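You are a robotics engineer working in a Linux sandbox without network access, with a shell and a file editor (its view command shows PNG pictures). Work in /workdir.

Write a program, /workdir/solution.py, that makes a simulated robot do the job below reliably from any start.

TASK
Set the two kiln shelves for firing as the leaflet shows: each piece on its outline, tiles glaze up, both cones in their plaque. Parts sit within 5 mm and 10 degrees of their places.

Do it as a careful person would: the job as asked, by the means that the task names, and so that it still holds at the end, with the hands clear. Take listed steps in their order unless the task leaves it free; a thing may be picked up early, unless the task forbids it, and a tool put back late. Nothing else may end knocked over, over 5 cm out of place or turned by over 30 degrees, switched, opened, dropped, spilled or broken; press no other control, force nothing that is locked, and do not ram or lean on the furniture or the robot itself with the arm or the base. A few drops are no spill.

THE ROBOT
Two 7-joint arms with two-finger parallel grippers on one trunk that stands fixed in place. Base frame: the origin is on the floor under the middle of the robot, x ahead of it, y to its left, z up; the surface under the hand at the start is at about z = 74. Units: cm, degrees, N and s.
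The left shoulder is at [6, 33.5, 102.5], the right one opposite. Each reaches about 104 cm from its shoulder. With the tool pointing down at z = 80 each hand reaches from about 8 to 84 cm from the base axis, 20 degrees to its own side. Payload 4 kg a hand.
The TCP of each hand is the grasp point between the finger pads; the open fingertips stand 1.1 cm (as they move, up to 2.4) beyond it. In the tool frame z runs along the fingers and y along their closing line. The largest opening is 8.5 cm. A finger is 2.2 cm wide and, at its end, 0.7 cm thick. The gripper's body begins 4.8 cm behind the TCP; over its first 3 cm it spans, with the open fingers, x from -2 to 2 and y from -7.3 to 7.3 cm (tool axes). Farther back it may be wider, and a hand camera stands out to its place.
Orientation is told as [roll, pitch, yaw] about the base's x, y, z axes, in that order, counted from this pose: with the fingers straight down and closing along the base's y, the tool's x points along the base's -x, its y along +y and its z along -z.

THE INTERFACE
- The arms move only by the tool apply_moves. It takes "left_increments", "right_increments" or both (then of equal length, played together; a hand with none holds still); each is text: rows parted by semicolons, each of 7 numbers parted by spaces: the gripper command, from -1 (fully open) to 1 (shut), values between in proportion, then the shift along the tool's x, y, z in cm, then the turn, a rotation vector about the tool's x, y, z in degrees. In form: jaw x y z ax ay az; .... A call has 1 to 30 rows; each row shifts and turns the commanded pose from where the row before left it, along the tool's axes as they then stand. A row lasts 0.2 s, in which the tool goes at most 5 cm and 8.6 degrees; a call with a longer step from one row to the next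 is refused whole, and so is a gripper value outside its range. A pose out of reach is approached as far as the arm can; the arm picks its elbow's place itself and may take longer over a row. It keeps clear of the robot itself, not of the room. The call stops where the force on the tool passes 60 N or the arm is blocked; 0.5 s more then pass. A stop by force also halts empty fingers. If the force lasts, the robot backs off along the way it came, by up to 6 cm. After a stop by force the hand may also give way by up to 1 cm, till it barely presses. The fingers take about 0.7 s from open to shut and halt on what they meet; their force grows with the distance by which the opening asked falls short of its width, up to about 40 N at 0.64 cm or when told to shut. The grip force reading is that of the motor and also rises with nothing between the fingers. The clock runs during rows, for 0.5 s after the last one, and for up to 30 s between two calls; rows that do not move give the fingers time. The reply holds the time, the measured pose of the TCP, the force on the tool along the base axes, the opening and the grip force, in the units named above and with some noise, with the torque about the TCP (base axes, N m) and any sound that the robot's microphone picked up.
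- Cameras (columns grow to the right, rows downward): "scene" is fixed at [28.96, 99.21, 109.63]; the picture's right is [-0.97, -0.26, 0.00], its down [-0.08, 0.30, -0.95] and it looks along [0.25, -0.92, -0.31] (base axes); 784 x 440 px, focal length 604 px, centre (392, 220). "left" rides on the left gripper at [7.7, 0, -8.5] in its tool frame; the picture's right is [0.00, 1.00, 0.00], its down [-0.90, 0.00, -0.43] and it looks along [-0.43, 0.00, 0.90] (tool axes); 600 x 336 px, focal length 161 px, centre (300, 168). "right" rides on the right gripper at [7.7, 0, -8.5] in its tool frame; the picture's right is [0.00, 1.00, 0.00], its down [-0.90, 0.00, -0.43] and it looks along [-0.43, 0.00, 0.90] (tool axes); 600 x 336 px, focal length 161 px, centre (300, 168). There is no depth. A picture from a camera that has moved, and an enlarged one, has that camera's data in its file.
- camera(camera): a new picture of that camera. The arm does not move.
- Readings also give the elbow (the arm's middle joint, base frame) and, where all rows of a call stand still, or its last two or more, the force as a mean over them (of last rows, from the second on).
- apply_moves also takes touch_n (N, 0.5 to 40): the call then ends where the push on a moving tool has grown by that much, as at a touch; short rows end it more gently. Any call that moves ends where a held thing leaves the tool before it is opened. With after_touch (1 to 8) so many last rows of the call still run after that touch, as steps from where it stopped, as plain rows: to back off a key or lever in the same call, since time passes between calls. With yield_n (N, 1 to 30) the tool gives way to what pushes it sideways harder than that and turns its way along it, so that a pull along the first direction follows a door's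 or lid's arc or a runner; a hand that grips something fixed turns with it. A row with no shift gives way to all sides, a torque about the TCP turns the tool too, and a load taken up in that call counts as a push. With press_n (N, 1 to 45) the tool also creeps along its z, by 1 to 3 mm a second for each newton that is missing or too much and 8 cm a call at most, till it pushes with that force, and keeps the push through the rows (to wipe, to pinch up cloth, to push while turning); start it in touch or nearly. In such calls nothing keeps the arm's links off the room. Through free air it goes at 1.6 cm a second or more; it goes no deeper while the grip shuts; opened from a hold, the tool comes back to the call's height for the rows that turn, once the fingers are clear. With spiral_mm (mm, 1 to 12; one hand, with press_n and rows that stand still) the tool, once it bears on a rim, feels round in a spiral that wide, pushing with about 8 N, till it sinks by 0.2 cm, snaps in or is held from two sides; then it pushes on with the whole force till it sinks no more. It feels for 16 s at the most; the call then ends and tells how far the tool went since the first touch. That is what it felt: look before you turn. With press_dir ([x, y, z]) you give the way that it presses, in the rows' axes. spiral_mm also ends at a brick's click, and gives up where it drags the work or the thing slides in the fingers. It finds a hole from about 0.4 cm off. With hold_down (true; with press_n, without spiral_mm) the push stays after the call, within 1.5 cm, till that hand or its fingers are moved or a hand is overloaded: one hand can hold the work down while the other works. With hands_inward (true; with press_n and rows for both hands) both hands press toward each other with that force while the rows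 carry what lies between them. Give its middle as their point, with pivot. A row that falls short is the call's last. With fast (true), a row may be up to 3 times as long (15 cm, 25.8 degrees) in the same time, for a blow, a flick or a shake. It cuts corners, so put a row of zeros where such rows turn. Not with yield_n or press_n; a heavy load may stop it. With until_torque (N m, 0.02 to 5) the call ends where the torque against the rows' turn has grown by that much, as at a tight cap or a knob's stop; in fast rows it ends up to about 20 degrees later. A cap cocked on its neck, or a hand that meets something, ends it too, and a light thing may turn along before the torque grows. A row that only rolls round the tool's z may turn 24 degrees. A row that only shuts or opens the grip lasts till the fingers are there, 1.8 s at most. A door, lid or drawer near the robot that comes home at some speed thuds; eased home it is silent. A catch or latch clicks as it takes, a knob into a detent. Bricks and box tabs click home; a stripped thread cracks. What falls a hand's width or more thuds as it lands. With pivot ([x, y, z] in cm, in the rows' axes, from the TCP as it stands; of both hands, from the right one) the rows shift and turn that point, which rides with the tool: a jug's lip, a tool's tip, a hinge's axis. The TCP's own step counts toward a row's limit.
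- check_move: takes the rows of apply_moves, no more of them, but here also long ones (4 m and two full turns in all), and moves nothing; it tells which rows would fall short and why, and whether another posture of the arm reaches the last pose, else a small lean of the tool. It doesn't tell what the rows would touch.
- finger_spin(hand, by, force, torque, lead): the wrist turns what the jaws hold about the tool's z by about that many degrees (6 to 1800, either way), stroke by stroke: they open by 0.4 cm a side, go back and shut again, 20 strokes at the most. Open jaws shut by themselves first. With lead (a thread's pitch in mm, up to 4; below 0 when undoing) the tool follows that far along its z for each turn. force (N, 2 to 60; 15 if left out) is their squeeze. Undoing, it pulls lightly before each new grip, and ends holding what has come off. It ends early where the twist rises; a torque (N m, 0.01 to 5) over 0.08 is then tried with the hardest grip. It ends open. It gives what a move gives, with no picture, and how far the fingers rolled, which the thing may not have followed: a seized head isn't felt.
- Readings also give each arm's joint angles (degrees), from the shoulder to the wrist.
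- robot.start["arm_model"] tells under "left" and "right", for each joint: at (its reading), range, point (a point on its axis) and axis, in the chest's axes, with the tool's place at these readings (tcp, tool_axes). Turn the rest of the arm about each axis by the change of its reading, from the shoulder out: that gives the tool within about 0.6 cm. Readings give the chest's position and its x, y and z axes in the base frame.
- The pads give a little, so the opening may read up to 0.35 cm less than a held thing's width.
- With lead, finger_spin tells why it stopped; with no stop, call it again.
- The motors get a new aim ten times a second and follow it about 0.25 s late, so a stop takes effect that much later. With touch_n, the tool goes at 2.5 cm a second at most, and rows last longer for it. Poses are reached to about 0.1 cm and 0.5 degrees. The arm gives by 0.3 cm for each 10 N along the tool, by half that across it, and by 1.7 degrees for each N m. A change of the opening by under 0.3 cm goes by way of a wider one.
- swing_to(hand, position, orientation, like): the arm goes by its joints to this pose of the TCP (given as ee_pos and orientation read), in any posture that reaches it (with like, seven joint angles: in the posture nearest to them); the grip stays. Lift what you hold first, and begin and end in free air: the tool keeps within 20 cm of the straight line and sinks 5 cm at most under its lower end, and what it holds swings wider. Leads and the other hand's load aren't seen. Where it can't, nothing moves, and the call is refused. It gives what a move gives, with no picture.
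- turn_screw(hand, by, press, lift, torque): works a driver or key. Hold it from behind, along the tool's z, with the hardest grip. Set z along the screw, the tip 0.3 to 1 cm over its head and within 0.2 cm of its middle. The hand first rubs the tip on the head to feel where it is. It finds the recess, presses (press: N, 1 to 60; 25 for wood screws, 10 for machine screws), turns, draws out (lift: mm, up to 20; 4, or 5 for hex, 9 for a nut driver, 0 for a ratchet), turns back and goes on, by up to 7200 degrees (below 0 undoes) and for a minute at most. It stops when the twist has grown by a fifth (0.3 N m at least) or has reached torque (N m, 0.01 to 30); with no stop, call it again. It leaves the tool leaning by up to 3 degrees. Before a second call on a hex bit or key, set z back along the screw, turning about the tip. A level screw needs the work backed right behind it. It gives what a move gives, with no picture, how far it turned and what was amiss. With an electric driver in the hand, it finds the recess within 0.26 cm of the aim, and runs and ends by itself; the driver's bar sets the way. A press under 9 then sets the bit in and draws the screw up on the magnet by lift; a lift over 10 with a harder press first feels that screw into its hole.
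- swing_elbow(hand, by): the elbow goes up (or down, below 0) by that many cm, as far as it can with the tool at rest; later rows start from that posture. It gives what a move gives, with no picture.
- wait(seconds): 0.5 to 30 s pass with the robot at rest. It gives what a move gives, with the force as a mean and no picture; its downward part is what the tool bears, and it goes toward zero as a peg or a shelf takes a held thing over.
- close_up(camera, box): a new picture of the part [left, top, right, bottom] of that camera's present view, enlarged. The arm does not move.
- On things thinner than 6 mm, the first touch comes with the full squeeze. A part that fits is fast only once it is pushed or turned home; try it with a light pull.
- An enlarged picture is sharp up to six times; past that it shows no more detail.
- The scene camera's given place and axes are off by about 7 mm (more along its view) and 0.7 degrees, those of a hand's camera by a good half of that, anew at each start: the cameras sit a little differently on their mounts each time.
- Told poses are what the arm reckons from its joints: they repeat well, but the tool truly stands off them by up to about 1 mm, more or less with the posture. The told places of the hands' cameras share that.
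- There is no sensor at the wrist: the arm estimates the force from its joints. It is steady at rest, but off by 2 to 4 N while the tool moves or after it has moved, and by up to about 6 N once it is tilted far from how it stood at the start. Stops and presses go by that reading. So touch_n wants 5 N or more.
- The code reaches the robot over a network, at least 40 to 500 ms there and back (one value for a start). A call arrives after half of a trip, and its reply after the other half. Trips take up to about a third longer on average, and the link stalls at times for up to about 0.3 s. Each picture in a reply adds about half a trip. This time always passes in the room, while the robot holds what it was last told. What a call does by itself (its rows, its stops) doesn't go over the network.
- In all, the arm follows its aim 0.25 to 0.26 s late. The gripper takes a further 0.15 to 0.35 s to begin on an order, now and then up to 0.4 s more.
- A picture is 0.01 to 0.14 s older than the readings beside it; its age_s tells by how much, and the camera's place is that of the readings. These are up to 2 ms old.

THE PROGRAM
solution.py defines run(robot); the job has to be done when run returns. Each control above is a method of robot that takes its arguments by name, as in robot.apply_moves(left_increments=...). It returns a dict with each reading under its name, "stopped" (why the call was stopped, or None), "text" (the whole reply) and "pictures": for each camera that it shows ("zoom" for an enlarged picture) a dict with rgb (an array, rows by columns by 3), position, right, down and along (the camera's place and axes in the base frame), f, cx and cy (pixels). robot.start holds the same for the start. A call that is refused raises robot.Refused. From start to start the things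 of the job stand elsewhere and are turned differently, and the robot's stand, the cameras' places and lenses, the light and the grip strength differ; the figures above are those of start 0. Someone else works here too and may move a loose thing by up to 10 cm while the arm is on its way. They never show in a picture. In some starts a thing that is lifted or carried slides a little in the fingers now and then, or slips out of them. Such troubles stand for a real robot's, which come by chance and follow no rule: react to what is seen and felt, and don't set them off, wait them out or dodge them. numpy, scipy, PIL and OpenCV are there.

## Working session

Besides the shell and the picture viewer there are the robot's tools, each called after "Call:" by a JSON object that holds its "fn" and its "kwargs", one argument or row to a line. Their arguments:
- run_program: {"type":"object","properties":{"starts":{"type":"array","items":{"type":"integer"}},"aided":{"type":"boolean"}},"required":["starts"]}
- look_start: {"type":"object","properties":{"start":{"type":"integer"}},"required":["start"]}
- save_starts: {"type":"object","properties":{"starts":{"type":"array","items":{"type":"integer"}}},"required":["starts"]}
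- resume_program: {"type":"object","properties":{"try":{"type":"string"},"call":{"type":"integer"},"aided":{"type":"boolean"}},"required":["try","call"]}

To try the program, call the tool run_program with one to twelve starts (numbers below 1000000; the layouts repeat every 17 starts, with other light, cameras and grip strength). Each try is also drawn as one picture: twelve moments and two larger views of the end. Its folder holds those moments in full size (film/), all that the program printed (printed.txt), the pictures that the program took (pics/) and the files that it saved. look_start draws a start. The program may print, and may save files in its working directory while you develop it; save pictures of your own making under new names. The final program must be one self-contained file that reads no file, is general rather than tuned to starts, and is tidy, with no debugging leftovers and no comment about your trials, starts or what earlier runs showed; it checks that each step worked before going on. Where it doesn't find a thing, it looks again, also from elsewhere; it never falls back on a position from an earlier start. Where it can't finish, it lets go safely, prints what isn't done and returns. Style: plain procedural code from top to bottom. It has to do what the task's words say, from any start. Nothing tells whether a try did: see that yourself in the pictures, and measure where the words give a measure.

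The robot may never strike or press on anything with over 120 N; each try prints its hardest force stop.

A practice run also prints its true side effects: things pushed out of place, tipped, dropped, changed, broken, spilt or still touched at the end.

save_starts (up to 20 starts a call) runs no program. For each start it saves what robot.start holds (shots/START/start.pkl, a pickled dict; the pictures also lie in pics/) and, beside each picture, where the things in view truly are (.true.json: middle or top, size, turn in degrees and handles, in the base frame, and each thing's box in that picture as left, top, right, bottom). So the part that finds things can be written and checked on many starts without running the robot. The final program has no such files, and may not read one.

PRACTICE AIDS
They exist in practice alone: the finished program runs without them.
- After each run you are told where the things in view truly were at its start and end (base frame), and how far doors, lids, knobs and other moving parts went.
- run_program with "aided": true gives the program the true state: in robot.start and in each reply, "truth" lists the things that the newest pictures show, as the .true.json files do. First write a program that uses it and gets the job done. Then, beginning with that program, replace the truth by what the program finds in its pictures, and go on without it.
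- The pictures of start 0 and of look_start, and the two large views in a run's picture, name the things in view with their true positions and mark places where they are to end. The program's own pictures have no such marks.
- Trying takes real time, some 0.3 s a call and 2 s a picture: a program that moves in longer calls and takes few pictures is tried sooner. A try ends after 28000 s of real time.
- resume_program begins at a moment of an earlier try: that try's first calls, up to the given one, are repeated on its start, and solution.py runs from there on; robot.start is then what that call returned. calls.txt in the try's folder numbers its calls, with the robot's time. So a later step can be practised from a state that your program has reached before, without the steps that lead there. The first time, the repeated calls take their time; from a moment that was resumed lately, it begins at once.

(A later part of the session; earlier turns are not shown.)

```bash
cd /workdir && ls && wc -l src/* && cat build.sh lg.sh && cat src/p7_pieces.py
```

```text
__pycache__
build.sh
col.py
dev.py
ed.py
geo.py
geo2.py
geo3.py
kin0.py
lg.sh
lib0.py
lib1.py
mont.py
my
off.py
offl.py
p1_geom.py
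p2_see.py
pics
runs
shots
solution.py
src
start0
t1.py
t2.py
t3.py
t4.py
t5.py
t6.py
t7.py
t8.py
t9.py
x1.py
  134 src/p1_geom.py
  164 src/p2_things.py
  156 src/p3_move.py
  148 src/p4_see.py
  224 src/p5_find.py
  131 src/p6_plan.py
  375 src/p7_pieces.py
  176 src/p8_shelf.py
   31 src/p9_run.py
 1539 total
#!/bin/bash
# ./build.sh [final]
cd /workdir
if [ "$1" = final ]; then cat src/p*.py | grep -v '^ *LOG\.append' | python3 -c "import sys;print(sys.stdin.read().replace('LOG = []\n\n\n','').rstrip())" > solution.py
else cat src/p*.py dev.py $1 > solution.py; fi
python3 -m py_compile solution.py && wc -l solution.py
#!/bin/bash
# compact log view: lg.sh folder [from] [to]
grep -vE '^    (prop|cone|hexagon|plaque|liner|oblong) \[' runs/$1/log.txt | sed -E 's/np\.float64//g; s/apply_moves +//; s/ j\[[^]]*\]//g' | awk -v a=${2:-0} -v b=${3:-99999} '/^[0-9]/{n=$1} n+0>=a && n+0<=b' | cut -c1-${4:-170}
# ---------------------------------------------------------------- looking over the table

def survey_views(robot, shift):
    """Pictures of the whole table, from places that differ by the shift."""
    for hand, side in SIDE.items():
        take_turn(robot, hand)
        for x, y, z, pitch in ((42, 13, 24, 0), (61, 13, 22, 25), (61, 42, 22, 25), (42, 42, 24, 0)):
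            goal = tool_pose(x + shift / 2, side * (y - shift), TABLE["z"] + z - shift / 3, 3 * shift * side, pitch)
            travel(robot, hand, goal, FULL_GAP) if THINGS else go(robot, hand, goal)
            yield look(robot, hand)


def view_pose(hand, target, distance, turn, pitch):
    """The tool pose from which the camera, turned that far from outward, has the target well in view."""
    T = tool_pose(0, 0, 0, bearing(target - shoulder(hand)) + turn, pitch)
    return moved(T, target - carry(T @ ARMS[hand]["camera"], [0, -0.2 * distance, distance]))


def nearer_hand(point):
    return min(SIDE, key=lambda hand: norm(point - shoulder(hand)))


def watch(robot, hand, point, distance=21, turn=0):
    """Bring the camera over that point, as nearly so turned as the arm and the room allow."""
    goals = [(view_pose(hand, point, distance + farther, turn + aside, pitch), abs(aside) / 10 + abs(pitch - 12) / 8 + farther)
             for aside, pitch, farther in product((0, 45, -45, 90, -90), (0, 12, 25, 40), (0, 6))]
    goal = min(goals, key=lambda g: g[1] + way_cost(hand, [g[0], g[0]], FULL_GAP))[0]
    take_turn(robot, hand)
    return travel(robot, hand, goal, FULL_GAP)


def calibrate(robot, hand):
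    """Learn how the camera sits on the hand, from views of the nearest shelf from several sides."""
    shelf = min(shelves(), key=lambda s: norm(s["T"][:3, 3] - shoulder(hand)))
    take_turn(robot, hand)
    views = []
    for turn, pitch, distance in ((-95, 12, 25), (0, 20, 27), (0, 0, 21), (95, 12, 25)):
        goal = view_pose(hand, shelf["T"][:3, 3] + 2 * UP, distance, turn, pitch)
        if strain(hand, goal) < np.inf and travel(robot, hand, goal, FULL_GAP):
            views.append(look_closely(robot, hand, shelf["solids"]))
    if len(views) < 2:
        return False
    fit_mount(views, shelf)
    return refine(views, shelf["kind"], shelf["T"])[1] > 0.6


def survey(robot):
    """Find the shelves, the leaflet and the pieces, and calibrate both cameras."""
    for shift in (0, 8, -8):
        views = [sort_colours(view) for view in survey_views(robot, shift)]
        forget(*THINGS)
        for kind, T in (("bottom shelf", find_shelf(views, "bottom shelf", TABLE["z"])), ("leaflet", find_leaflet(views)),
                        ("upper shelf", find_shelf(views, "upper shelf", TABLE["z"] + STAND_HEIGHT))):
            if T is not None:
                remember(kind, T)
        if len(THINGS) == 3 and all(calibrate(robot, hand) for hand in ("left", "right")):
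            TABLE["z"] = the("bottom shelf")["T"][2, 3]
            remember("stand", moved(the("upper shelf")["T"], -STAND_HEIGHT * UP))
            for view in views:
                study(view)
            return True
    return False


def search(robot, kinds, shift):
    """Look over the table again until another loose piece of these kinds shows."""
    known = sum(len(loose(kind)) for kind in kinds)
    for view in survey_views(robot, shift):
        study(view)
        if sum(len(loose(kind)) for kind in kinds) > known:
            return


def find_again(robot, shelf):
    """Find a shelf that may have been moved, from up to three sides."""
    kind, before, hand, views = shelf["kind"], shelf["T"], nearer_hand(shelf["T"][:3, 3]), []
    for turn, distance in ((0, 34), (60, 30), (-60, 30)):
        watch(robot, hand, before[:3, 3], distance, turn)
        views.append(sort_colours(look(robot, hand)))
        for T in (fit_shelf(views, kind, before, screens_for(shelf)), find_shelf(views, kind, before[2, 3])):
            if T is not None:
                set_pose_with_load(shelf, min(all_turns(kind, T), key=lambda P: apart(P, before)[1]))
                study(views[-1])
                shelf["lost"] = False
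                return True
    return False


def shelves_in_place(robot):
    return all(find_again(robot, shelf) for shelf in shelves() if shelf["lost"])


# ---------------------------------------------------------------- picking and putting

def loose(kind):
    return [piece for piece in all_of(kind) if piece["seat"] is None and not piece["lost"]]


def empty_seats(kinds):
    taken = [(thing["kind"], thing["seat"]) for thing in THINGS if not thing["lost"]]
    return [place for place in seats_of(kinds) if place not in taken]


def seat_poses(kind, seat):
    """The poses in which a piece sits right on that seat. The second cone leans the way of the first."""
    T = the(SEATS[kind][0])["T"] @ SEATS[kind][1][seat]
    if kind != "cone":
        return all_turns(kind, T)
    first = [cone for cone in all_of(kind) if cone["seat"] not in (None, seat) and not cone["lost"]]
    return [P for P in (T, T @ pose(yaw=180)) if all(P[:3, 0] @ cone["T"][:3, 0] > 0 for cone in first)]


def sits(piece, seat, distance, angle):
    errors = [apart(piece["T"], T) for T in seat_poses(piece["kind"], seat)]
    return any(e[0] < distance and e[1] < angle for e in errors)


def holding(hand, grip):
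    return -0.6 < ARMS[hand]["gap"] - grip["width"] < 0.4


def rise(robot, hand, by=HOVER):
    T = moved(ARMS[hand]["aim"], by * UP)
    return go(robot, hand, T, T)


def let_go(robot, hand, grip):
    ARMS[hand]["load"] = []
    set_gap(robot, hand, grip["width"] + RELEASE)
    rise(robot, hand)


def confirm(robot, hand, piece):
    """Look at a piece under the hand. Gives it, measured anew, or one like it that lies there; else None."""
    kind, spot = piece["kind"], piece["T"]
    view = study(look(robot, hand))
    there = [p for p in all_of(kind) if not p["lost"] and apart(p["T"], spot)[0] < 2]
    if there:
        close = look_closely(robot, hand, there[0]["solids"])
        if kind == "cone":
            fits = [refine([close], kind, there[0]["T"] @ pose(yaw=yaw), screens_for(there[0])) for yaw in (0, 90, 180, 270)]
            LOG.append(("cone turns", [round(f[1], 2) for f in fits]))
            set_pose(there[0], max(fits, key=lambda fit: fit[1])[0])
        if measure(close, there[0]) or measure(view, there[0]):
            return there[0], view
    forget(*there, piece)
    return None, view


def pick(robot, plan, goals):
    """Look at the piece from close above and take it. Gives the plan by which it is held, or None."""
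    for _ in range(4):
        hand = plan["hand"]
        take_turn(robot, hand)
        hover = moved(plan["piece"]["T"] @ plan["grip"]["G"], HOVER * UP)
        if not travel(robot, hand, hover, plan["grip"]["width"] + 1.4):
            return None
        piece = confirm(robot, hand, plan["piece"])[0]
        plan = piece and best_plan([piece], goals)
        if not plan or plan["blockers"] or any(shelf["lost"] for shelf in shelves()):
            return None
        grip = plan["grip"]
        target = piece["T"] @ grip["G"]
        if plan["hand"] == hand and np.all(apart(moved(target, HOVER * UP), hover) < (1.5, 12)):
            break
    else:
        return None
    arm = ARMS[hand]
    arm["asked"] = grip["width"] + plan["opening"]
    over = moved(target, HOVER * UP)
    go(robot, hand, over, over, moved(target, 1.5 * UP), target, target, touch_n=10)
    if apart(arm["at"], target)[0] < 0.35:
        set_gap(robot, hand, grip["width"] - 1.2)
        if holding(hand, grip):
            forget(piece)
            arm["load"] = placed(inv(grip["G"]), FORMS[piece["kind"]]["solids"])
            return plan
    print(f"The {piece['kind']} was not where the fingers closed; looking again.")
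    let_go(robot, hand, grip)
    return None


def pose_in_hand(view, kind, G):
    """Where the held piece really is, given how it was last held; None if it is not seen in the fingers."""
    tips = ARMS[view["hand"]]["at"] @ pose(z=2)
    expected = ARMS[view["hand"]]["at"] @ inv(G)
    T, share = refine([view], kind, expected, spread=(0.4, 0.15, 0.04, 0.5, 0.5, 3), frame=tips)
    if share < 0.8:
        slides = product((-1.2, -0.6, 0, 0.6, 1.2), (0, 0.6), (-15, 0, 15))
        starts = [tips @ pose(x, 0, z, pitch=turn) @ inv(tips) @ expected for x, z, turn in slides]
        fits = [refine([view], kind, S, spread=(0.8, 0.15, 0.3, 2, 8, 3), frame=tips) for S in starts]
        T, share = max([(T, share + 0.1), *fits], key=lambda fit: fit[1])
    LOG.append(("in hand " + kind, untwist(inv(tips) @ T @ inv(expected) @ tips).round(2), round(share, 2)))
    return T if share > 0.4 else None


def line_up(robot, hand, kind, G, support, seat):
    """Steer the held piece to just over its seat, a pose on the support. Gives how it is held, or None."""
    arm, fine = ARMS[hand], support["kind"] == "plaque"
    for _ in range(5):
        close = look_closely(robot, hand, placed(arm["at"], arm["load"]) + support["solids"] * fine)
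        T = pose_in_hand(close, kind, G)
        if T is None:
            return None
        G = inv(T) @ arm["at"]
        arm["load"] = placed(inv(G), FORMS[kind]["solids"])
        if support["solids"] and not measure(close if fine else look(robot, hand), support, placed(arm["at"], arm["load"])):
            support["lost"] = True
            return None
        over = moved(support["T"] @ seat @ G, APPROACH * UP)
        if np.all(apart(over, arm["at"]) < ((0.1, 1.5) if fine else (0.4, 4))):
            return G
        if not go(robot, hand, over, over):
            return None


def lower(robot, hand, target):
    """Lower the held piece gently, making good on the way what the arm is off. Tells whether it got right down."""
    arm = ARMS[hand]
    if go(robot, hand, *[moved(target, 1.2 * UP)] * 2):
        arm["aim"] = arm["at"]
        go(robot, hand, *(moved(target, height * UP) for height in (1.1, 0.5, 0.2, 0, 0)), touch_n=8)
    LOG.append(("lowered to", (ARMS[hand]["at"][:3, 3] - target[:3, 3]).round(2)))
    return arm["at"][2, 3] < target[2, 3] + 0.35


def put(robot, plan, support=None):
    """Carry the held piece to its goal and set it down. Gives the piece, if it was let go there."""
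    hand, kind, grip, G = plan["hand"], plan["piece"]["kind"], plan["grip"], plan["grip"]["G"]
    support = support or {"kind": "table", "T": np.eye(4), "solids": []}
    seat = inv(support["T"]) @ plan["goal"]
    for _ in range(3):
        arrived = travel(robot, hand, moved(support["T"] @ seat @ G, APPROACH * UP))
        G = line_up(robot, hand, kind, G, support, seat) if arrived and holding(hand, grip) else None
        if G is None or not holding(hand, grip):
            break
        if lower(robot, hand, support["T"] @ seat @ G):
            piece = remember(kind, support["T"] @ seat, range=np.inf)
            let_go(robot, hand, grip)
            return piece
    if holding(hand, grip):
        set_aside_held(robot, plan)
    else:
        print(f"The {kind} slipped out of the fingers; looking for it.")
        let_go(robot, hand, grip)
        study(look(robot, hand))


def set_aside_held(robot, plan):
    """Put what the hand holds down on the bare table."""
    hand, grip, piece = plan["hand"], plan["grip"], plan["piece"]
    goals = [(cost + arm_cost(hand, T @ grip["G"]) + room_at(piece, T, grip, RELEASE, True)[0], k, T)
             for k, (T, cost) in enumerate([*free_spots(piece), (piece["T"], 5)])]
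    goal = min(goals)[2]
    travel(robot, hand, moved(goal @ grip["G"], 2 * UP))
    go(robot, hand, goal @ grip["G"], touch_n=8)
    let_go(robot, hand, grip)
    remember(piece["kind"], goal, range=np.inf)


def rake(robot, piece, hand):
    """Look at the piece, set the fingertips down behind it and draw it along."""
    watch(robot, hand, piece["T"][:3, 3])
    piece = confirm(robot, hand, piece)[0]
    plan = piece and plan_rake(piece)
    if not plan or plan["blockers"]:
        return
    hand, start, pull = plan["hand"], plan["start"], plan["pull"]
    take_turn(robot, hand)
    if travel(robot, hand, moved(start, HOVER * UP), plan["gap"]) and go(robot, hand, start, start, touch_n=10):
        go(robot, hand, moved(start, pull), touch_n=15)
        back = -0.7 * pull / norm(pull)
        set_pose(piece, moved(piece["T"], (ARMS[hand]["at"] - start)[:3, 3] * [1, 1, 0] + back))
        go(robot, hand, moved(ARMS[hand]["aim"], back))
    rise(robot, hand)
    watch(robot, hand, piece["T"][:3, 3])
    confirm(robot, hand, piece)


def clear_way(robot, plan, depth=0):
    blocker = plan["blockers"][0]
    return depth < 3 and shift_aside(robot, blocker, free_spots(blocker, plan["sites"]), depth + 1)


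def shift_aside(robot, piece, goals, depth=0):
    """Move a loose piece to one of these goals on the table, or else rake it. Tells whether anything was tried."""
    plan = best_plan([piece], goals) or plan_rake(piece)
    if not plan:
        return False
    if plan["blockers"]:
        return clear_way(robot, plan, depth)
    if "pull" in plan:
        rake(robot, piece, plan["hand"])
        return True
    plan = pick(robot, plan, goals)
    piece = plan and put(robot, plan)
    if piece:
        confirm(robot, plan["hand"], piece)
    return True


def relay(robot, piece, goals):
    """Bring a piece that no hand can take straight to its seat to a spot from where one can."""
    spots = []
    for T, cost in free_spots(piece):
        onward = min(grip["cost"] + arm_cost(hand, T @ grip["G"]) + arm_cost(hand, goal @ grip["G"])
                     for grip, hand, (goal, _) in product(grips(piece["kind"]), SIDE, goals) if grip["cost"] < 3)
        spots += [(T, cost + onward)] * bool(onward < np.inf)
    return shift_aside(robot, piece, spots)


def check_seat(robot, hand, piece, seat):
    """Measure a piece against what it lies on, and give it the seat if it sits right."""
    piece, view = confirm(robot, hand, piece)
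    if piece and measure(view, the(SEATS[piece["kind"]][0])):
        LOG.append(("seat", piece["kind"], seat, np.min([apart(piece["T"], T) for T in seat_poses(piece["kind"], seat)], axis=0).round(2)))
        piece["seat"] = seat if sits(piece, seat, 0.3, 5) else None
    if piece:
        piece["checked"] = True


def plan_seat(kind, seat):
    """The goals of a seat, the pieces that may go there, and the best plan for it."""
    goals = [(T, 0) for T in seat_poses(kind, seat)]
    pieces = [p for p in loose(kind) if apart(p["T"], goals[0][0])[0] < 3] or loose(kind)
    return goals, pieces, best_plan(pieces, goals)


def fill_seat(robot, kind, seat):
    """One attempt at getting a piece onto this seat. Tells whether there was anything to try."""
    goals, pieces, plan = plan_seat(kind, seat)
    if sits(pieces[0], seat, 0.6, 10) and "checked" not in pieces[0]:
        hand = nearer_hand(pieces[0]["T"][:3, 3])
        watch(robot, hand, pieces[0]["T"][:3, 3])
        check_seat(robot, hand, pieces[0], seat)
        return True
    if not plan:
        return any(relay(robot, piece, goals) for piece in pieces)
    if plan["blockers"]:
        return clear_way(robot, plan)
    plan = pick(robot, plan, goals)
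    piece = plan and put(robot, plan, the(SEATS[kind][0]))
    if piece:
        check_seat(robot, plan["hand"], piece, seat)
    return True


def awkward(kind):
    """Whether the next piece of this kind cannot go straight to its seat."""
    plan = loose(kind) and empty_seats([kind]) and plan_seat(*empty_seats([kind])[0])[2]
    return not plan or bool(plan["blockers"])


def fill_next(robot, kinds):
    """One attempt at one of the empty seats of these kinds. Tells whether there was anything to try."""
    return any(loose(kind) and fill_seat(robot, kind, seat) for kind, seat in empty_seats(sorted(kinds, key=awkward)))


def inspect(robot, shelf, kinds):
    """Look at a shelf from two sides. What does not sit right on it any more loses its seat."""
    hand, views = nearer_hand(shelf["T"][:3, 3]), []
    for turn in (-45, 45):
        watch(robot, hand, shelf["T"][:3, 3] + 3 * UP, 25, turn)
        study(look(robot, hand))
        views.append(look_closely(robot, hand, shelf["solids"] + solids_of(t for t in THINGS if t["kind"] in kinds)))
    set_pose_with_load(shelf, refine(views, shelf["kind"], shelf["T"], screens_for(shelf))[0])
    for piece in [p for kind in kinds for p in all_of(kind) if p["seat"] is not None]:
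        T, share = refine(views, piece["kind"], piece["T"], screens_for(piece))
        set_pose(piece, T)
        LOG.append(("inspect", piece["kind"], piece["seat"], round(share, 2), piece["lost"], np.min([apart(T, P) for P in seat_poses(piece["kind"], piece["seat"])], axis=0).round(2)))
        if share < 0.4 or piece["lost"] or not sits(piece, piece["seat"], 0.4, 7.5):
            piece["seat"] = None
            piece.pop("checked", None)
```

```bash
cd /workdir && cat src/p1_geom.py src/p2_things.py
```

```text
"""Loads two kiln shelves as the leaflet shows: hexagons, props, upper shelf, plaque, tiles and cones.

The hand cameras find every piece. Each one is looked at before it is picked, again in the fingers over
its outline, and once more after it is let go. Both hands together carry the upper shelf.
"""
from functools import lru_cache
from itertools import product

import cv2
import numpy as np
from scipy.optimize import nnls
from scipy.spatial import ConvexHull
from scipy.spatial.transform import Rotation

# ---------------------------------------------------------------- poses (4 x 4 matrices; cm and degrees)

UP = np.array([0.0, 0.0, 1.0])
inv = np.linalg.inv
norm = np.linalg.norm


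def pose(x=0.0, y=0.0, z=0.0, yaw=0.0, pitch=0.0, roll=0.0):
    T = np.eye(4)
    T[:3, :3] = Rotation.from_euler("xyz", [roll, pitch, yaw], degrees=True).as_matrix()
    T[:3, 3] = x, y, z
    return T


def twist(v):
    """The pose of a shift and a rotation vector."""
    T = np.eye(4)
    T[:3, :3] = Rotation.from_rotvec(v[3:], degrees=True).as_matrix()
    T[:3, 3] = v[:3]
    return T


def untwist(T):
    return np.r_[T[:3, 3], Rotation.from_matrix(T[:3, :3]).as_rotvec(degrees=True)]


def apart(A, B):
    """The distance and the angle between two poses."""
    return norm(untwist(inv(A) @ B).reshape(2, 3), axis=1)


def moved(T, shift):
    T = T.copy()
    T[:3, 3] += shift
    return T


def carry(T, points):
    return np.asarray(points) @ T[:3, :3].T + T[:3, 3]


def bearing(way):
    return np.degrees(np.arctan2(way[1], way[0]))


def heading(angle):
    return np.array([np.cos(np.radians(angle)), np.sin(np.radians(angle)), 0.0])


def tilt_of(T):
    return np.degrees(np.arccos(np.clip(T[2, 2], -1, 1)))


def wrap(angle, period=360.0):
    return (angle + period / 2) % period - period / 2


def tool_pose(x, y, z, facing, pitch=0.0, roll=0.0):
    """Fingers down, the camera on the side `facing`; pitch swings the fingertips toward that side."""
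    return pose(x, y, z, facing, -pitch, roll + 180)


def tool_numbers(T):
    roll, pitch, facing = Rotation.from_matrix(T[:3, :3]).as_euler("xyz", degrees=True)
    return np.r_[T[:3, 3], facing, -pitch, wrap(roll - 180)]


# ---------------------------------------------------------------- convex solids

def rect(length, width, z, x=0.0, y=0.0):
    return np.array([[x + a * length / 2, y + b * width / 2, z] for a, b in ((1, 1), (-1, 1), (-1, -1), (1, -1))])


def polygon(sides, radius, z, x=0.0, y=0.0):
    a = np.arange(sides) * 2 * np.pi / sides
    return np.c_[x + radius * np.cos(a), y + radius * np.sin(a), np.full(sides, z)]


def ring(corners):
    return list(zip(corners, np.roll(corners, -1, axis=0)))


def prism(foot, top):
    return ring(foot) + ring(top) + list(zip(foot, top))


def solid(*corners):
    corners = np.vstack(corners)
    return {"corners": corners, "planes": np.unique(ConvexHull(corners).equations.round(6), axis=0)}


def placed(T, solids):
    back = inv(T)
    return [{"corners": carry(T, s["corners"]), "planes": s["planes"] @ back} for s in solids]


def levels(solids):
    """The lowest and the highest z of the solids."""
    z = np.concatenate([s["corners"][:, 2] for s in solids])
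    return z.min(), z.max()


def beyond_faces(solids, others):
    """For each pair, how far the other solid lies outside the face that parts them best."""
    planes = np.vstack([s["planes"] for s in solids])
    heights = planes[:, :3] @ np.vstack([s["corners"] for s in others]).T + planes[:, 3:]
    least = np.minimum.reduceat(heights, np.cumsum([0] + [len(s["corners"]) for s in others[:-1]]), axis=1)
    return np.maximum.reduceat(least, np.cumsum([0] + [len(s["planes"]) for s in solids[:-1]]), axis=0)


def distances(solids, others):
    """The gap between each pair of solids: exact where it is small, else a lower bound."""
    gaps = np.maximum(beyond_faces(solids, others), beyond_faces(others, solids).T)
    for i, k in zip(*np.nonzero(gaps < 1.5)):
        links = (solids[i]["corners"][:, None] - others[k]["corners"]).reshape(-1, 3)
        mix = nnls(np.vstack([links.T, np.ones(len(links))]), np.r_[0, 0, 0, 1.0], maxiter=1000)[0]
        gaps[i, k] = norm(mix @ links) / mix.sum()
    return gaps


# ---------------------------------------------------------------- the kit (origins at the middle of the foot)

def dots(segments, spacing):
    """Points along the segments, with the segments' directions."""
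    points, ways = [], []
    for a, b in segments:
        n = max(1, round(norm(b - a) / spacing) - 1)
        points += [a + (b - a) * (k + 1) / (n + 1) for k in range(n)]
        ways += [(b - a) / norm(b - a)] * n
    return np.array(points).reshape(-1, 3), np.array(ways).reshape(-1, 3)


def shape(solids, edges=(), lines=(), bevels=(), spacing=0.3, **facts):
    """A form: its solids and what to look for in pictures: edges, drawn lines, and bevels that show only in outline."""
    points, ways = dots([*edges, *lines, *bevels], spacing)
    sort = np.repeat(["edge", "line", "bevel"], [len(dots(group, spacing)[0]) for group in (edges, lines, bevels)])
    return {"solids": solids, "opaque": solids, "painted": [s["corners"] for s in solids],
            "points": points, "ways": ways, "sort": sort, **facts}


def shelf_shape(length, width, height, outlines):
    top = rect(length, width, height)
    lines = [line for outline in outlines for line in ring(outline + height * UP)]
    return shape([solid(top, rect(length, width, 0))], ring(top), lines, spacing=0.7, size=(length, width, height), turns=2)


def tile_shape(foot, rim, top, **facts):
    """The glaze begins at the rim."""
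    return shape([solid(foot, rim, top)], ring(foot) + ring(rim), bevels=ring(top), painted=[np.vstack([rim, top])],
                 foot=foot, bite=0.22, **facts)


HEXAGON_SPOTS = [(0, 3.342), (0, -3.342), *product((5.786, -5.786), [0]), *product((5.786, -5.786), (6.684, -6.684))]
PROP_SPOTS = list(product((11.77, -11.77), (5.586, -5.586)))
LINER_SPOTS = [(8.278, 4.19), (-8.278, -4.19)]
OBLONG_SPOTS = [(8.278, -3.591), (-8.278, 3.591)]
POCKET_SPOTS = [(2.8, 0), (-2.8, 0)]
STAND_HEIGHT = 3.5
PROP = rect(2.69, 2.69, 0), rect(2.69, 2.69, 5.05)
PLAQUE = rect(11.2, 3.4, 0), rect(11.2, 3.4, 1.2)
POCKETS = [edge for s in POCKET_SPOTS for edge in ring(rect(3.34, 2.74, 1.2, *s)) + ring(rect(2.94, 2.34, 1, *s))]
CONE_BASE = rect(2.77, 2.17, 0), rect(2.77, 2.17, 1.92)
CONE_SPIRE = polygon(3, 0.77, 1.92, 0.11), polygon(3, 0.26, 6.18, 0.6)

# turns: how many ways round it fits. holds: the camera's side and the width between the fingers.
# bite: the fingertips' height over its foot. slack: how far from its middle it may be held.
FORMS = {
    "bottom shelf": shelf_shape(30, 22, 2.2, [polygon(6, 3.077, 0, *s) for s in HEXAGON_SPOTS]
                                + [rect(3.04, 3.04, 0, *s) for s in PROP_SPOTS]),
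    "upper shelf": shelf_shape(28, 15, 1.5, [rect(3.64, 11.42, 0)] + [rect(10.42, 2.14, 0, *s) for s in LINER_SPOTS]
                               + [rect(10.42, 5.335, 0, *s) for s in OBLONG_SPOTS]),
    "hexagon": tile_shape(polygon(6, 2.8, 0), polygon(6, 2.94, 0.7), polygon(6, 2.75, 1),
                          turns=6, holds=[(a, 5.08) for a in range(0, 360, 60)], slack=[0]),
    "liner": tile_shape(rect(10.1, 1.83, 0), rect(10.13, 1.88, 0.75), rect(9.95, 1.68, 1),
                        turns=2, holds=[(0, 1.9), (180, 1.9)], slack=[0, 2.5, -2.5]),
    "oblong": tile_shape(rect(10.1, 5.02, 0), rect(10.15, 5.06, 0.75), rect(9.95, 4.8, 1),
                         turns=2, holds=[(0, 5.08), (180, 5.08)], slack=[0, 2, -2]),
    "prop": shape([solid(*PROP)], prism(*PROP) + ring(polygon(12, 0.66, 5.05)),
                  turns=4, holds=[(a, 2.8) for a in range(0, 360, 90)], bite=2.0, slack=[0]),
    "plaque": shape([solid(*PLAQUE)], prism(*PLAQUE) + POCKETS, opaque=[solid(PLAQUE[0], PLAQUE[0] + UP)],
                    foot=PLAQUE[0], turns=2, holds=[(0, 3.4), (180, 3.4)], bite=0.22, slack=[0, 2, -2]),
    "cone": shape([solid(*CONE_BASE), solid(*CONE_SPIRE)], prism(*CONE_BASE) + prism(*CONE_SPIRE)[3:], spacing=0.2,
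                  turns=1, holds=[(0, 2.2), (180, 2.2), (90, 2.8), (270, 2.8)], bite=1.05, slack=[0]),
    "stand": shape([solid(rect(17.5, 12, 0), rect(17.5, 12, STAND_HEIGHT))]),
    "leaflet": shape([solid(rect(17, 43, 0, 8), rect(1, 43, 26.5, 16)), solid(rect(2, 300, 0, 20), rect(2, 300, 80, 20))]),
}

# What each kind of piece goes on, and where on it.
SEATS = {
    "hexagon": ("bottom shelf", [pose(*s, 2.2) for s in HEXAGON_SPOTS]),
    "prop": ("bottom shelf", [pose(*s, 2.2) for s in PROP_SPOTS]),
    "upper shelf": ("bottom shelf", [pose(z=7.28)]),
    "plaque": ("upper shelf", [pose(z=1.5, yaw=90)]),
    "liner": ("upper shelf", [pose(*s, 1.5) for s in LINER_SPOTS]),
    "oblong": ("upper shelf", [pose(*s, 1.5) for s in OBLONG_SPOTS]),
    "cone": ("plaque", [pose(*s, 0.4) for s in POCKET_SPOTS]),
}
PIECES = ("prop", "plaque", "cone", "oblong", "liner", "hexagon")

# ---------------------------------------------------------------- the robot

SIDE = {"left": 1, "right": -1}
UPPER_ARM, FOREARM, WRIST_TO_TCP = 42.1, 31.4, 31.0
FULL_GAP = 8.5
HAND_BODY = [solid(rect(6, 6, -5.6), polygon(8, 4.8, -11), polygon(8, 4.8, -35), rect(3, 4, -8.5, -5)),
             solid(rect(6, 6, -12.5, 7), rect(3, 5, -7, 8))]


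def fingertip(gap):
    """How far the fingertips stand beyond the TCP."""
    return np.sqrt(5.75 ** 2 - (gap / 2 - 0.57) ** 2) - 3.3


@lru_cache(None)
def hand_solids(gap):
    """Both fingers with their links, then the palm and, last, the camera; in the tool's frame."""
    g, tip = gap / 2, fingertip(gap)
    bars = [(1.1, (g, tip), (g + 0.75, tip), (g, tip - 3.8), (g + 0.75, tip - 3.8)),
            (0.9, (g + 0.3, tip - 1.4), (g + 1.4, tip - 1.9), (g + 3.1, tip - 4.9), (g + 3.1, tip - 5.6), (g + 0.3, tip - 5)),
            (1.95, (g + 0.15, tip - 4.2), (g + 0.8, tip - 3.8), (g + 1.4, tip - 4.5), (2.2, -8), (0.7, -7.4)),
            (1.4, (g + 2, tip - 5), (g + 3.1, tip - 5), (6.9, -8.5), (6.2, -9.4), (3, -9))]
    finger = [solid([[s * half, y, z] for y, z in corners for s in (1, -1)]) for half, *corners in bars]
    return finger + placed(pose(yaw=180), finger) + HAND_BODY


def hand_at(T, gap):
    return placed(T, hand_solids(round(min(gap, FULL_GAP), 1)))


# ---------------------------------------------------------------- what is known so far

ARMS = {hand: {"mount": np.eye(4), "load": [], "asked": FULL_GAP, "missed": []} for hand in SIDE}
TABLE = {"z": 74.0}
THINGS = []


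def all_of(kind):
    return [thing for thing in THINGS if thing["kind"] == kind]


def the(kind):
    return next(iter(all_of(kind)), None)


def set_pose(thing, T):
    """A thing's bulk reaches down to the table: what is clear of it can be lowered there from above."""
    solids = placed(T, FORMS[thing["kind"]]["solids"])
    bulk = [solid(s["corners"] + 0.1 * UP, s["corners"] * [1, 1, 0]) for s in solids]
    thing.update(T=T, solids=solids, bulk=bulk)


def remember(kind, T, **facts):
    THINGS.append({"kind": kind, "lost": False, "seat": None, **facts})
    set_pose(THINGS[-1], T)
    return THINGS[-1]


def others(*things):
    return [other for other in THINGS if not any(other is thing for thing in things)]


def load_on(thing):
    """What is seated on this thing."""
    return [other for other in THINGS if other["seat"] is not None and SEATS[other["kind"]][0] == thing["kind"]]


def set_pose_with_load(thing, T):
    for other in load_on(thing):
        set_pose_with_load(other, T @ inv(thing["T"]) @ other["T"])
    set_pose(thing, T)


def forget(*things):
    THINGS[:] = others(*things)


def seats_of(kinds):
    return [(kind, seat) for kind in kinds for seat in range(len(SEATS[kind][1]))]


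def solids_of(things):
    return [s for thing in things for s in thing["solids"]]
```

```bash
cd /workdir && cat src/p3_move.py src/p4_see.py
```

```text
# ---------------------------------------------------------------- moving the arms

def take_readings(reply):
    for hand, arm in ARMS.items():
        arm["at"] = pose(*reply[hand + "_ee_pos"], *reply[hand + "_orientation"][::-1]) @ pose(pitch=180)
        arm["gap"] = reply[hand + "_finger_gap"]
        arm["force"] = np.array(reply[hand + "_contact_force"])
        arm["joints"] = reply[hand + "_joint angles"]
        arm["elbow"] = np.array(reply[hand + "_elbow"])


def shoulder(hand):
    return np.array([6.0, 33.5 * SIDE[hand], 102.5])


def raised_elbow(hand, T):
    """Where the wrist is for this tool pose, and the elbow at its highest."""
    wrist = T[:3, 3] - WRIST_TO_TCP * T[:3, 2]
    span = norm(wrist - shoulder(hand))
    along = (wrist - shoulder(hand)) / span
    over = UP - along * along[2]
    cosine = min(1, (UPPER_ARM ** 2 + span ** 2 - FOREARM ** 2) / (2 * UPPER_ARM * span))
    return wrist, shoulder(hand) + UPPER_ARM * (cosine * along + np.sqrt(1 - cosine ** 2) * over / norm(over))


def strain(hand, T, leeway=0.0):
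    """A cost for how near this pose takes the arm to the ends of its joints; infinite beyond them."""
    wrist, elbow = raised_elbow(hand, T)
    span = norm(wrist - shoulder(hand))
    forearm = (wrist - elbow) / norm(wrist - elbow)
    outward = heading(bearing(wrist - shoulder(hand)))
    inward = outward * forearm[2] - UP * (forearm @ outward)
    bend = np.degrees(np.arctan2(inward @ T[:3, 2], forearm @ T[:3, 2]))
    turn = abs(bearing(forearm @ T[:3, :3]))
    if not (27 - leeway < span < 72 + leeway / 2 and 8 - 10 * leeway < bend < 112 and turn < 155 + 5 * leeway):
        return np.inf
    if any(np.abs(T - missed).max() < 1 and np.abs(T - missed)[:3, :3].max() < 0.1 for missed in ARMS[hand]["missed"]):
        return np.inf
    return max(0, span - 67, 33 - span) + max(0, 25 - bend, bend - 100) / 4 + (turn / 90) ** 3


def leg(hand, A, B, pace=1.0):
    """The poses, one for each row, from A to B. The hand turns the way that its last joint allows."""
    a, b = tool_numbers(A), tool_numbers(B)
    for numbers, T in ((a, A), (b, B)):
        outward = bearing(raised_elbow(hand, T)[0] - shoulder(hand))
        if apart(T, ARMS[hand]["aim"]).max() < 1:
            outward -= SIDE[hand] * ARMS[hand]["joints"][6]
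        numbers[3] = outward + wrap(numbers[3] - outward)
    if abs(wrap(b[3] - a[3])) < 15:
        b[3] = a[3] + wrap(b[3] - a[3])
    rows = int(np.ceil(max(norm(b[:3] - a[:3]) / 4.8, norm(b[3:] - a[3:]) / 7.5, 0.01) / pace))
    return [tool_pose(*(a + (b - a) * (k + 1) / rows)) for k in range(rows)]


def through(hand, *poses, pace=1.0):
    """The rows from where the hand is through these poses."""
    stops = [ARMS[hand]["aim"], *poses]
    return [T for A, B in zip(stops, stops[1:]) for T in leg(hand, A, B, pace)]


def rows_text(hand, path):
    arm = ARMS[hand]
    jaw = np.clip(1 - 2 * arm["asked"] / FULL_GAP, -1, 1)
    steps = [untwist(inv(A) @ B) for A, B in zip([arm["aim"], *path], path)]
    return ";".join(" ".join(f"{v:.4f}" for v in [jaw, *step]) for step in steps)


def play(robot, paths, **options):
    """Move each hand along its path. Tells whether all of them got to the end."""
    for first in range(0, max(map(len, paths.values())), 30):
        parts = {hand: path[first:first + 30] for hand, path in paths.items()}
        reply = robot.apply_moves(**{hand + "_increments": rows_text(hand, part) for hand, part in parts.items()}, **options)
        take_readings(reply)
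        cut_short = bool(reply["stopped"]) or "out of reach" in reply["text"]
        for hand, part in parts.items():
            arm = ARMS[hand]
            if hand + " hand out of reach" in reply["text"]:
                arm["missed"].append(paths[hand][-1])
            share = 1 if cut_short else 0 if len(paths) == 2 else 0.3
            arm["aim"] = part[-1] @ twist(share * untwist(inv(part[-1]) @ arm["at"]))
        if cut_short:
            return False
    return True


def go(robot, hand, *poses, pace=1.0, **options):
    return play(robot, {hand: through(hand, *poses, pace=pace)}, **options)


def set_gap(robot, hand, gap):
    ARMS[hand]["asked"] = gap
    return play(robot, {hand: [ARMS[hand]["aim"]] * 3})


def gaps_to(solids, things):
    """How near the solids come to each of the things."""
    if not things:
        return np.zeros(0)
    gaps = distances(solids, [s for thing in things for s in thing["bulk"]]).min(axis=0)
    return np.minimum.reduceat(gaps, np.cumsum([0] + [len(thing["bulk"]) for thing in things[:-1]]))


def way_cost(hand, stops, gap):
    """A cost for going through these poses, which grows steeply when the way is tight or out of reach."""
    path = [T for A, B in zip(stops, stops[1:]) for T in leg(hand, A, B, 0.5)]
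    effort = np.minimum([strain(hand, T, leeway=1) for T in path], 40).max()
    room = 1.5
    for T in path:
        body = hand_at(T, gap) + placed(T, ARMS[hand]["load"])
        room = min([room, *gaps_to(body, THINGS)])
        if room < 0.1:
            break
    return effort + 100 * (1.5 - room) + 0.05 * len(path)


def travel(robot, hand, goal, gap=None):
    """Rise no higher than is needed to clear everything, cross over, and come down to the goal."""
    arm = ARMS[hand]
    start = arm["aim"]
    arm["asked"] = arm["asked"] if gap is None else gap
    middle = (start[:3, 3] + goal[:3, 3]) / 2
    easy = shoulder(hand) + 58 * heading(bearing(middle - shoulder(hand)))
    detours = [[], [(start, middle)], [(goal, middle)], [(start, easy), (goal, easy)]]
    lowest = max(goal[2, 3], min(start[2, 3], TABLE["z"] + 18))
    best, least = None, np.inf
    for rise, detour in product((0, 1.5, 3, 4.5, 6, 8, 11, 15), detours):
        if rise + 2 * len(detour) < least:
            spots = [(start, start[:3, 3]), *detour, (goal, goal[:3, 3])]
            stops = [moved(T, np.r_[spot[:2], lowest + rise] - T[:3, 3]) for T, spot in spots]
            if start[2, 3] > stops[0][2, 3]:
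                stops[0] = start
            cost = rise + 2 * len(detour) + way_cost(hand, stops, max(arm["asked"], arm["gap"]))
            if cost < least:
                best, least = stops, cost
    return go(robot, hand, best[0], *best, goal, goal)


def park(robot, hand):
    rest = tool_pose(34, 58 * SIDE[hand], TABLE["z"] + 24, 0)
    if apart(ARMS[hand]["aim"], rest)[0] > 2:
        travel(robot, hand, rest)


def lift_elbow(robot, hand):
    sag = raised_elbow(hand, ARMS[hand]["at"])[1][2] - ARMS[hand]["elbow"][2]
    if sag > 1.5:
        take_readings(robot.swing_elbow(hand=hand, by=float(sag)))


def take_turn(robot, hand):
    """Get the other hand out of the way, and this arm's elbow up."""
    park(robot, "left" if hand == "right" else "right")
    lift_elbow(robot, hand)


# ---------------------------------------------------------------- pictures, and fitting forms to their edges

def make_view(hand, picture):
    arm, told = ARMS[hand], np.eye(4)
    axes = np.c_[picture["right"], picture["down"], picture["along"]]
    told[:3] = np.c_[Rotation.from_matrix(axes).as_matrix(), picture["position"]]
    arm["at"] = told @ inv(arm.setdefault("camera", inv(arm["at"]) @ told))
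    hands = [s for a in ARMS.values() for s in hand_at(a["at"], a["gap"])[:-1 if a is arm else None]]
    return {"hand": hand, "told": told, "hands": hands, "f": picture["f"],
            "centre": np.array([picture["cx"], picture["cy"]]) - 0.5,
            "image": cv2.GaussianBlur(np.asarray(picture["rgb"], np.float32), (0, 0), 0.9)}


def look(robot, hand):
    return make_view(hand, robot.camera(camera=hand)["pictures"][hand])


def look_closely(robot, hand, solids):
    """An enlarged picture of these solids."""
    whole = {**ARMS[hand]["first view"], "told": ARMS[hand]["at"] @ ARMS[hand]["camera"]}
    size = np.array(whole["image"].shape[1::-1])
    uv = project(whole, np.vstack([s["corners"] for s in solids])).clip(0, size)
    half = size / 2 * np.clip(((np.ptp(uv, axis=0) + 30) / size).max(), 0.3, 1)
    middle = np.clip((uv.min(axis=0) + uv.max(axis=0)) / 2, half, size - half)
    box = [int(round(v)) for v in (*(middle - half), *(middle + half))]
    return make_view(hand, robot.close_up(camera=hand, box=box)["pictures"]["zoom"])


def eye(view):
    return view["told"] @ ARMS[view["hand"]]["mount"]


def project(view, points):
    local = carry(inv(eye(view)), points)
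    return view["centre"] + view["f"] * local[..., :2] / np.maximum(local[..., 2:], 0.1)


def cast(view, pixel, z):
    """Where the ray through this pixel meets the level z."""
    E = eye(view)
    ray = E[:3, :3] @ np.r_[(pixel - view["centre"]) / view["f"], 1]
    return E[:3, 3] + ray * (z - E[2, 3]) / min(ray[2], -0.02)


def sample(image, pixels):
    flat = pixels.reshape(-1, pixels.shape[-2], 2).astype(np.float32)
    return cv2.remap(image, flat, None, cv2.INTER_LINEAR).reshape(pixels.shape[:-1] + image.shape[2:])


def hidden(origin, points, solids, grow):
    """Which points lie behind the solids, grown by that much, as seen from the origin."""
    planes = np.vstack([s["planes"] for s in solids])
    firsts = np.cumsum([0] + [len(s["planes"]) for s in solids[:-1]])
    rate = (points - origin) @ planes[:, :3].T
    t = (grow - planes[:, :3] @ origin - planes[:, 3]) / np.where(np.abs(rate) < 1e-9, 1e-9, rate)
    enter = np.maximum.reduceat(np.where(rate < 0, t, 0), firsts, axis=1)
    leave = np.minimum.reduceat(np.where(rate >= 0, t, 1), firsts, axis=1)
    return (np.maximum(enter, 0) < np.minimum(leave, 1)).any(axis=1)


def in_sight(view, points, screens=()):
    uv = project(view, points)
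    inside = np.all((uv > 6) & (uv < np.array(view["image"].shape[1::-1]) - 7), axis=1)
    return inside & ~hidden(eye(view)[:3, 3], points, [*view["hands"], *screens], 0.08)


def find_edges(view, form, T, reach, screens=()):
    """For each visible edge point, the strongest edge or drawn line within `reach` cm across it."""
    points, origin = carry(T, form["points"]), eye(view)[:3, 3]
    tested = np.where(form["sort"][:, None] == "bevel", 2 * points - origin, points)
    seen = in_sight(view, points, screens) & ~hidden(origin, tested, placed(T, form["opaque"]), -0.01)
    if seen.sum() < 3:
        return None
    points = points[seen]
    uv = project(view, points)
    way = project(view, points + 0.01 * form["ways"][seen] @ T[:3, :3].T) - uv
    normal = way[:, ::-1] * [1, -1] / np.maximum(norm(way, axis=1, keepdims=True), 1e-9)
    scale = carry(inv(eye(view)), points)[:, 2] / view["f"]
    span = np.maximum(reach / scale, 1.5)
    steps = np.arange(-np.ceil(span.max()) - 2, np.ceil(span.max()) + 2.1, 0.5)
    profile = sample(view["image"], uv[:, None] + normal[:, None] * steps[:, None])
    step = norm(profile[:, 4:-2] - profile[:, 2:-4], axis=2)
    line = (profile[:, 6:] + profile[:, :-6] - 2 * profile[:, 3:-3]).mean(axis=2)
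    response = np.where(form["sort"][seen, None] == "line", line, step)
    offsets, inner = steps[4:-4], response[:, 1:-1]
    peaks = (inner >= response[:, :-2]) & (inner > response[:, 2:]) & (np.abs(offsets) <= span[:, None])
    merit = peaks * np.sqrt(np.maximum(inner, 0)) * np.exp(-(offsets / span[:, None]) ** 2)
    best = merit.argmax(axis=1)
    a, b, c = (response[np.arange(len(best)), best + k] for k in range(3))
    offset = offsets[best] + 0.25 * np.clip((a - c) / np.minimum(a - 2 * b + c, -1e-6), -1, 1)
    return {"view": view, "points": form["points"][seen], "seen": seen, "pixels": uv + normal * offset[:, None],
            "normal": normal * scale[:, None], "weight": (merit.max(axis=1) > 0) * np.clip((b - 2) / 10, 0, 1)}


def misses(found, T):
    """How far, in cm, the form's edges at this pose lie from those found."""
    return np.concatenate([((project(e["view"], carry(T, e["points"])) - e["pixels"]) * e["normal"]).sum(axis=1)
                           for e in found])


def solve(residuals, weight, x, spread, noise):
    """Robust least squares, each unknown drawn toward zero according to its spread."""
    free = np.flatnonzero(spread)
    prior = 1 / np.asarray(spread, float)[free] ** 2
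    for _ in range(2):
        r = residuals(x)
        J = np.array([(residuals(x + 0.01 * np.eye(len(x))[k]) - r) / 0.01 for k in free]).T
        w = weight / (1 + (r / noise) ** 2) / 0.1 ** 2
        x[free] -= np.linalg.solve(J.T @ (J * w[:, None]) + np.diag(prior), J.T @ (w * r) + prior * x[free])
    return x


LEVEL = (1, 1, 0, 0, 0, 15)
WIDE_SEARCH = (1, 0.7, 0.4, 0.2, 0.1)


def refine(views, kind, T, screens=(), spread=LEVEL, frame=None, reaches=(0.45, 0.3, 0.2, 0.12, 0.1)):
    """Fit a pose to the edges, as far as `spread` frees each shift and turn along the frame's axes.

    Returns it with the share of the visible edge points that agree."""
    frame = pose(*T[:3, 3]) if frame is None else frame
    start, x = inv(frame) @ T, np.zeros(6)
    for reach in reaches:
        found = [e for e in (find_edges(v, FORMS[kind], frame @ twist(x) @ start, reach, screens) for v in views) if e]
        if sum(len(e["weight"]) for e in found) < 12:
            return T, 0.0
        weight = np.concatenate([e["weight"] for e in found])
        x = solve(lambda y: misses(found, frame @ twist(y) @ start), weight, x, spread, reach / 2)
    T = frame @ twist(x) @ start
    allowed = np.maximum(0.075, 0.7 * np.concatenate([norm(e["normal"], axis=1) for e in found]))
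    return T, np.mean((np.abs(misses(found, T)) < allowed) & (weight > 0.25))


def fit_mount(views, shelf):
    """Fit how the camera really sits on its hand, and the shelf's pose, to views from several sides."""
    arm, start, x = ARMS[views[0]["hand"]], shelf["T"], np.zeros(10)

    def apply(y):
        arm["mount"] = twist(y[:6])
        return start @ pose(*y[6:])

    for reach in (1.0, 0.8, 0.6, 0.3, 0.2, 0.12, 0.1):
        found = [e for e in (find_edges(v, FORMS[shelf["kind"]], apply(x), reach) for v in views) if e]
        weight = np.concatenate([e["weight"] for e in found])
        x = solve(lambda y: misses(found, apply(y)), weight, x, [0.5] * 3 + [0.6] * 3 + [5, 5, 1, 5], reach / 2)
    set_pose(shelf, apply(x))
```

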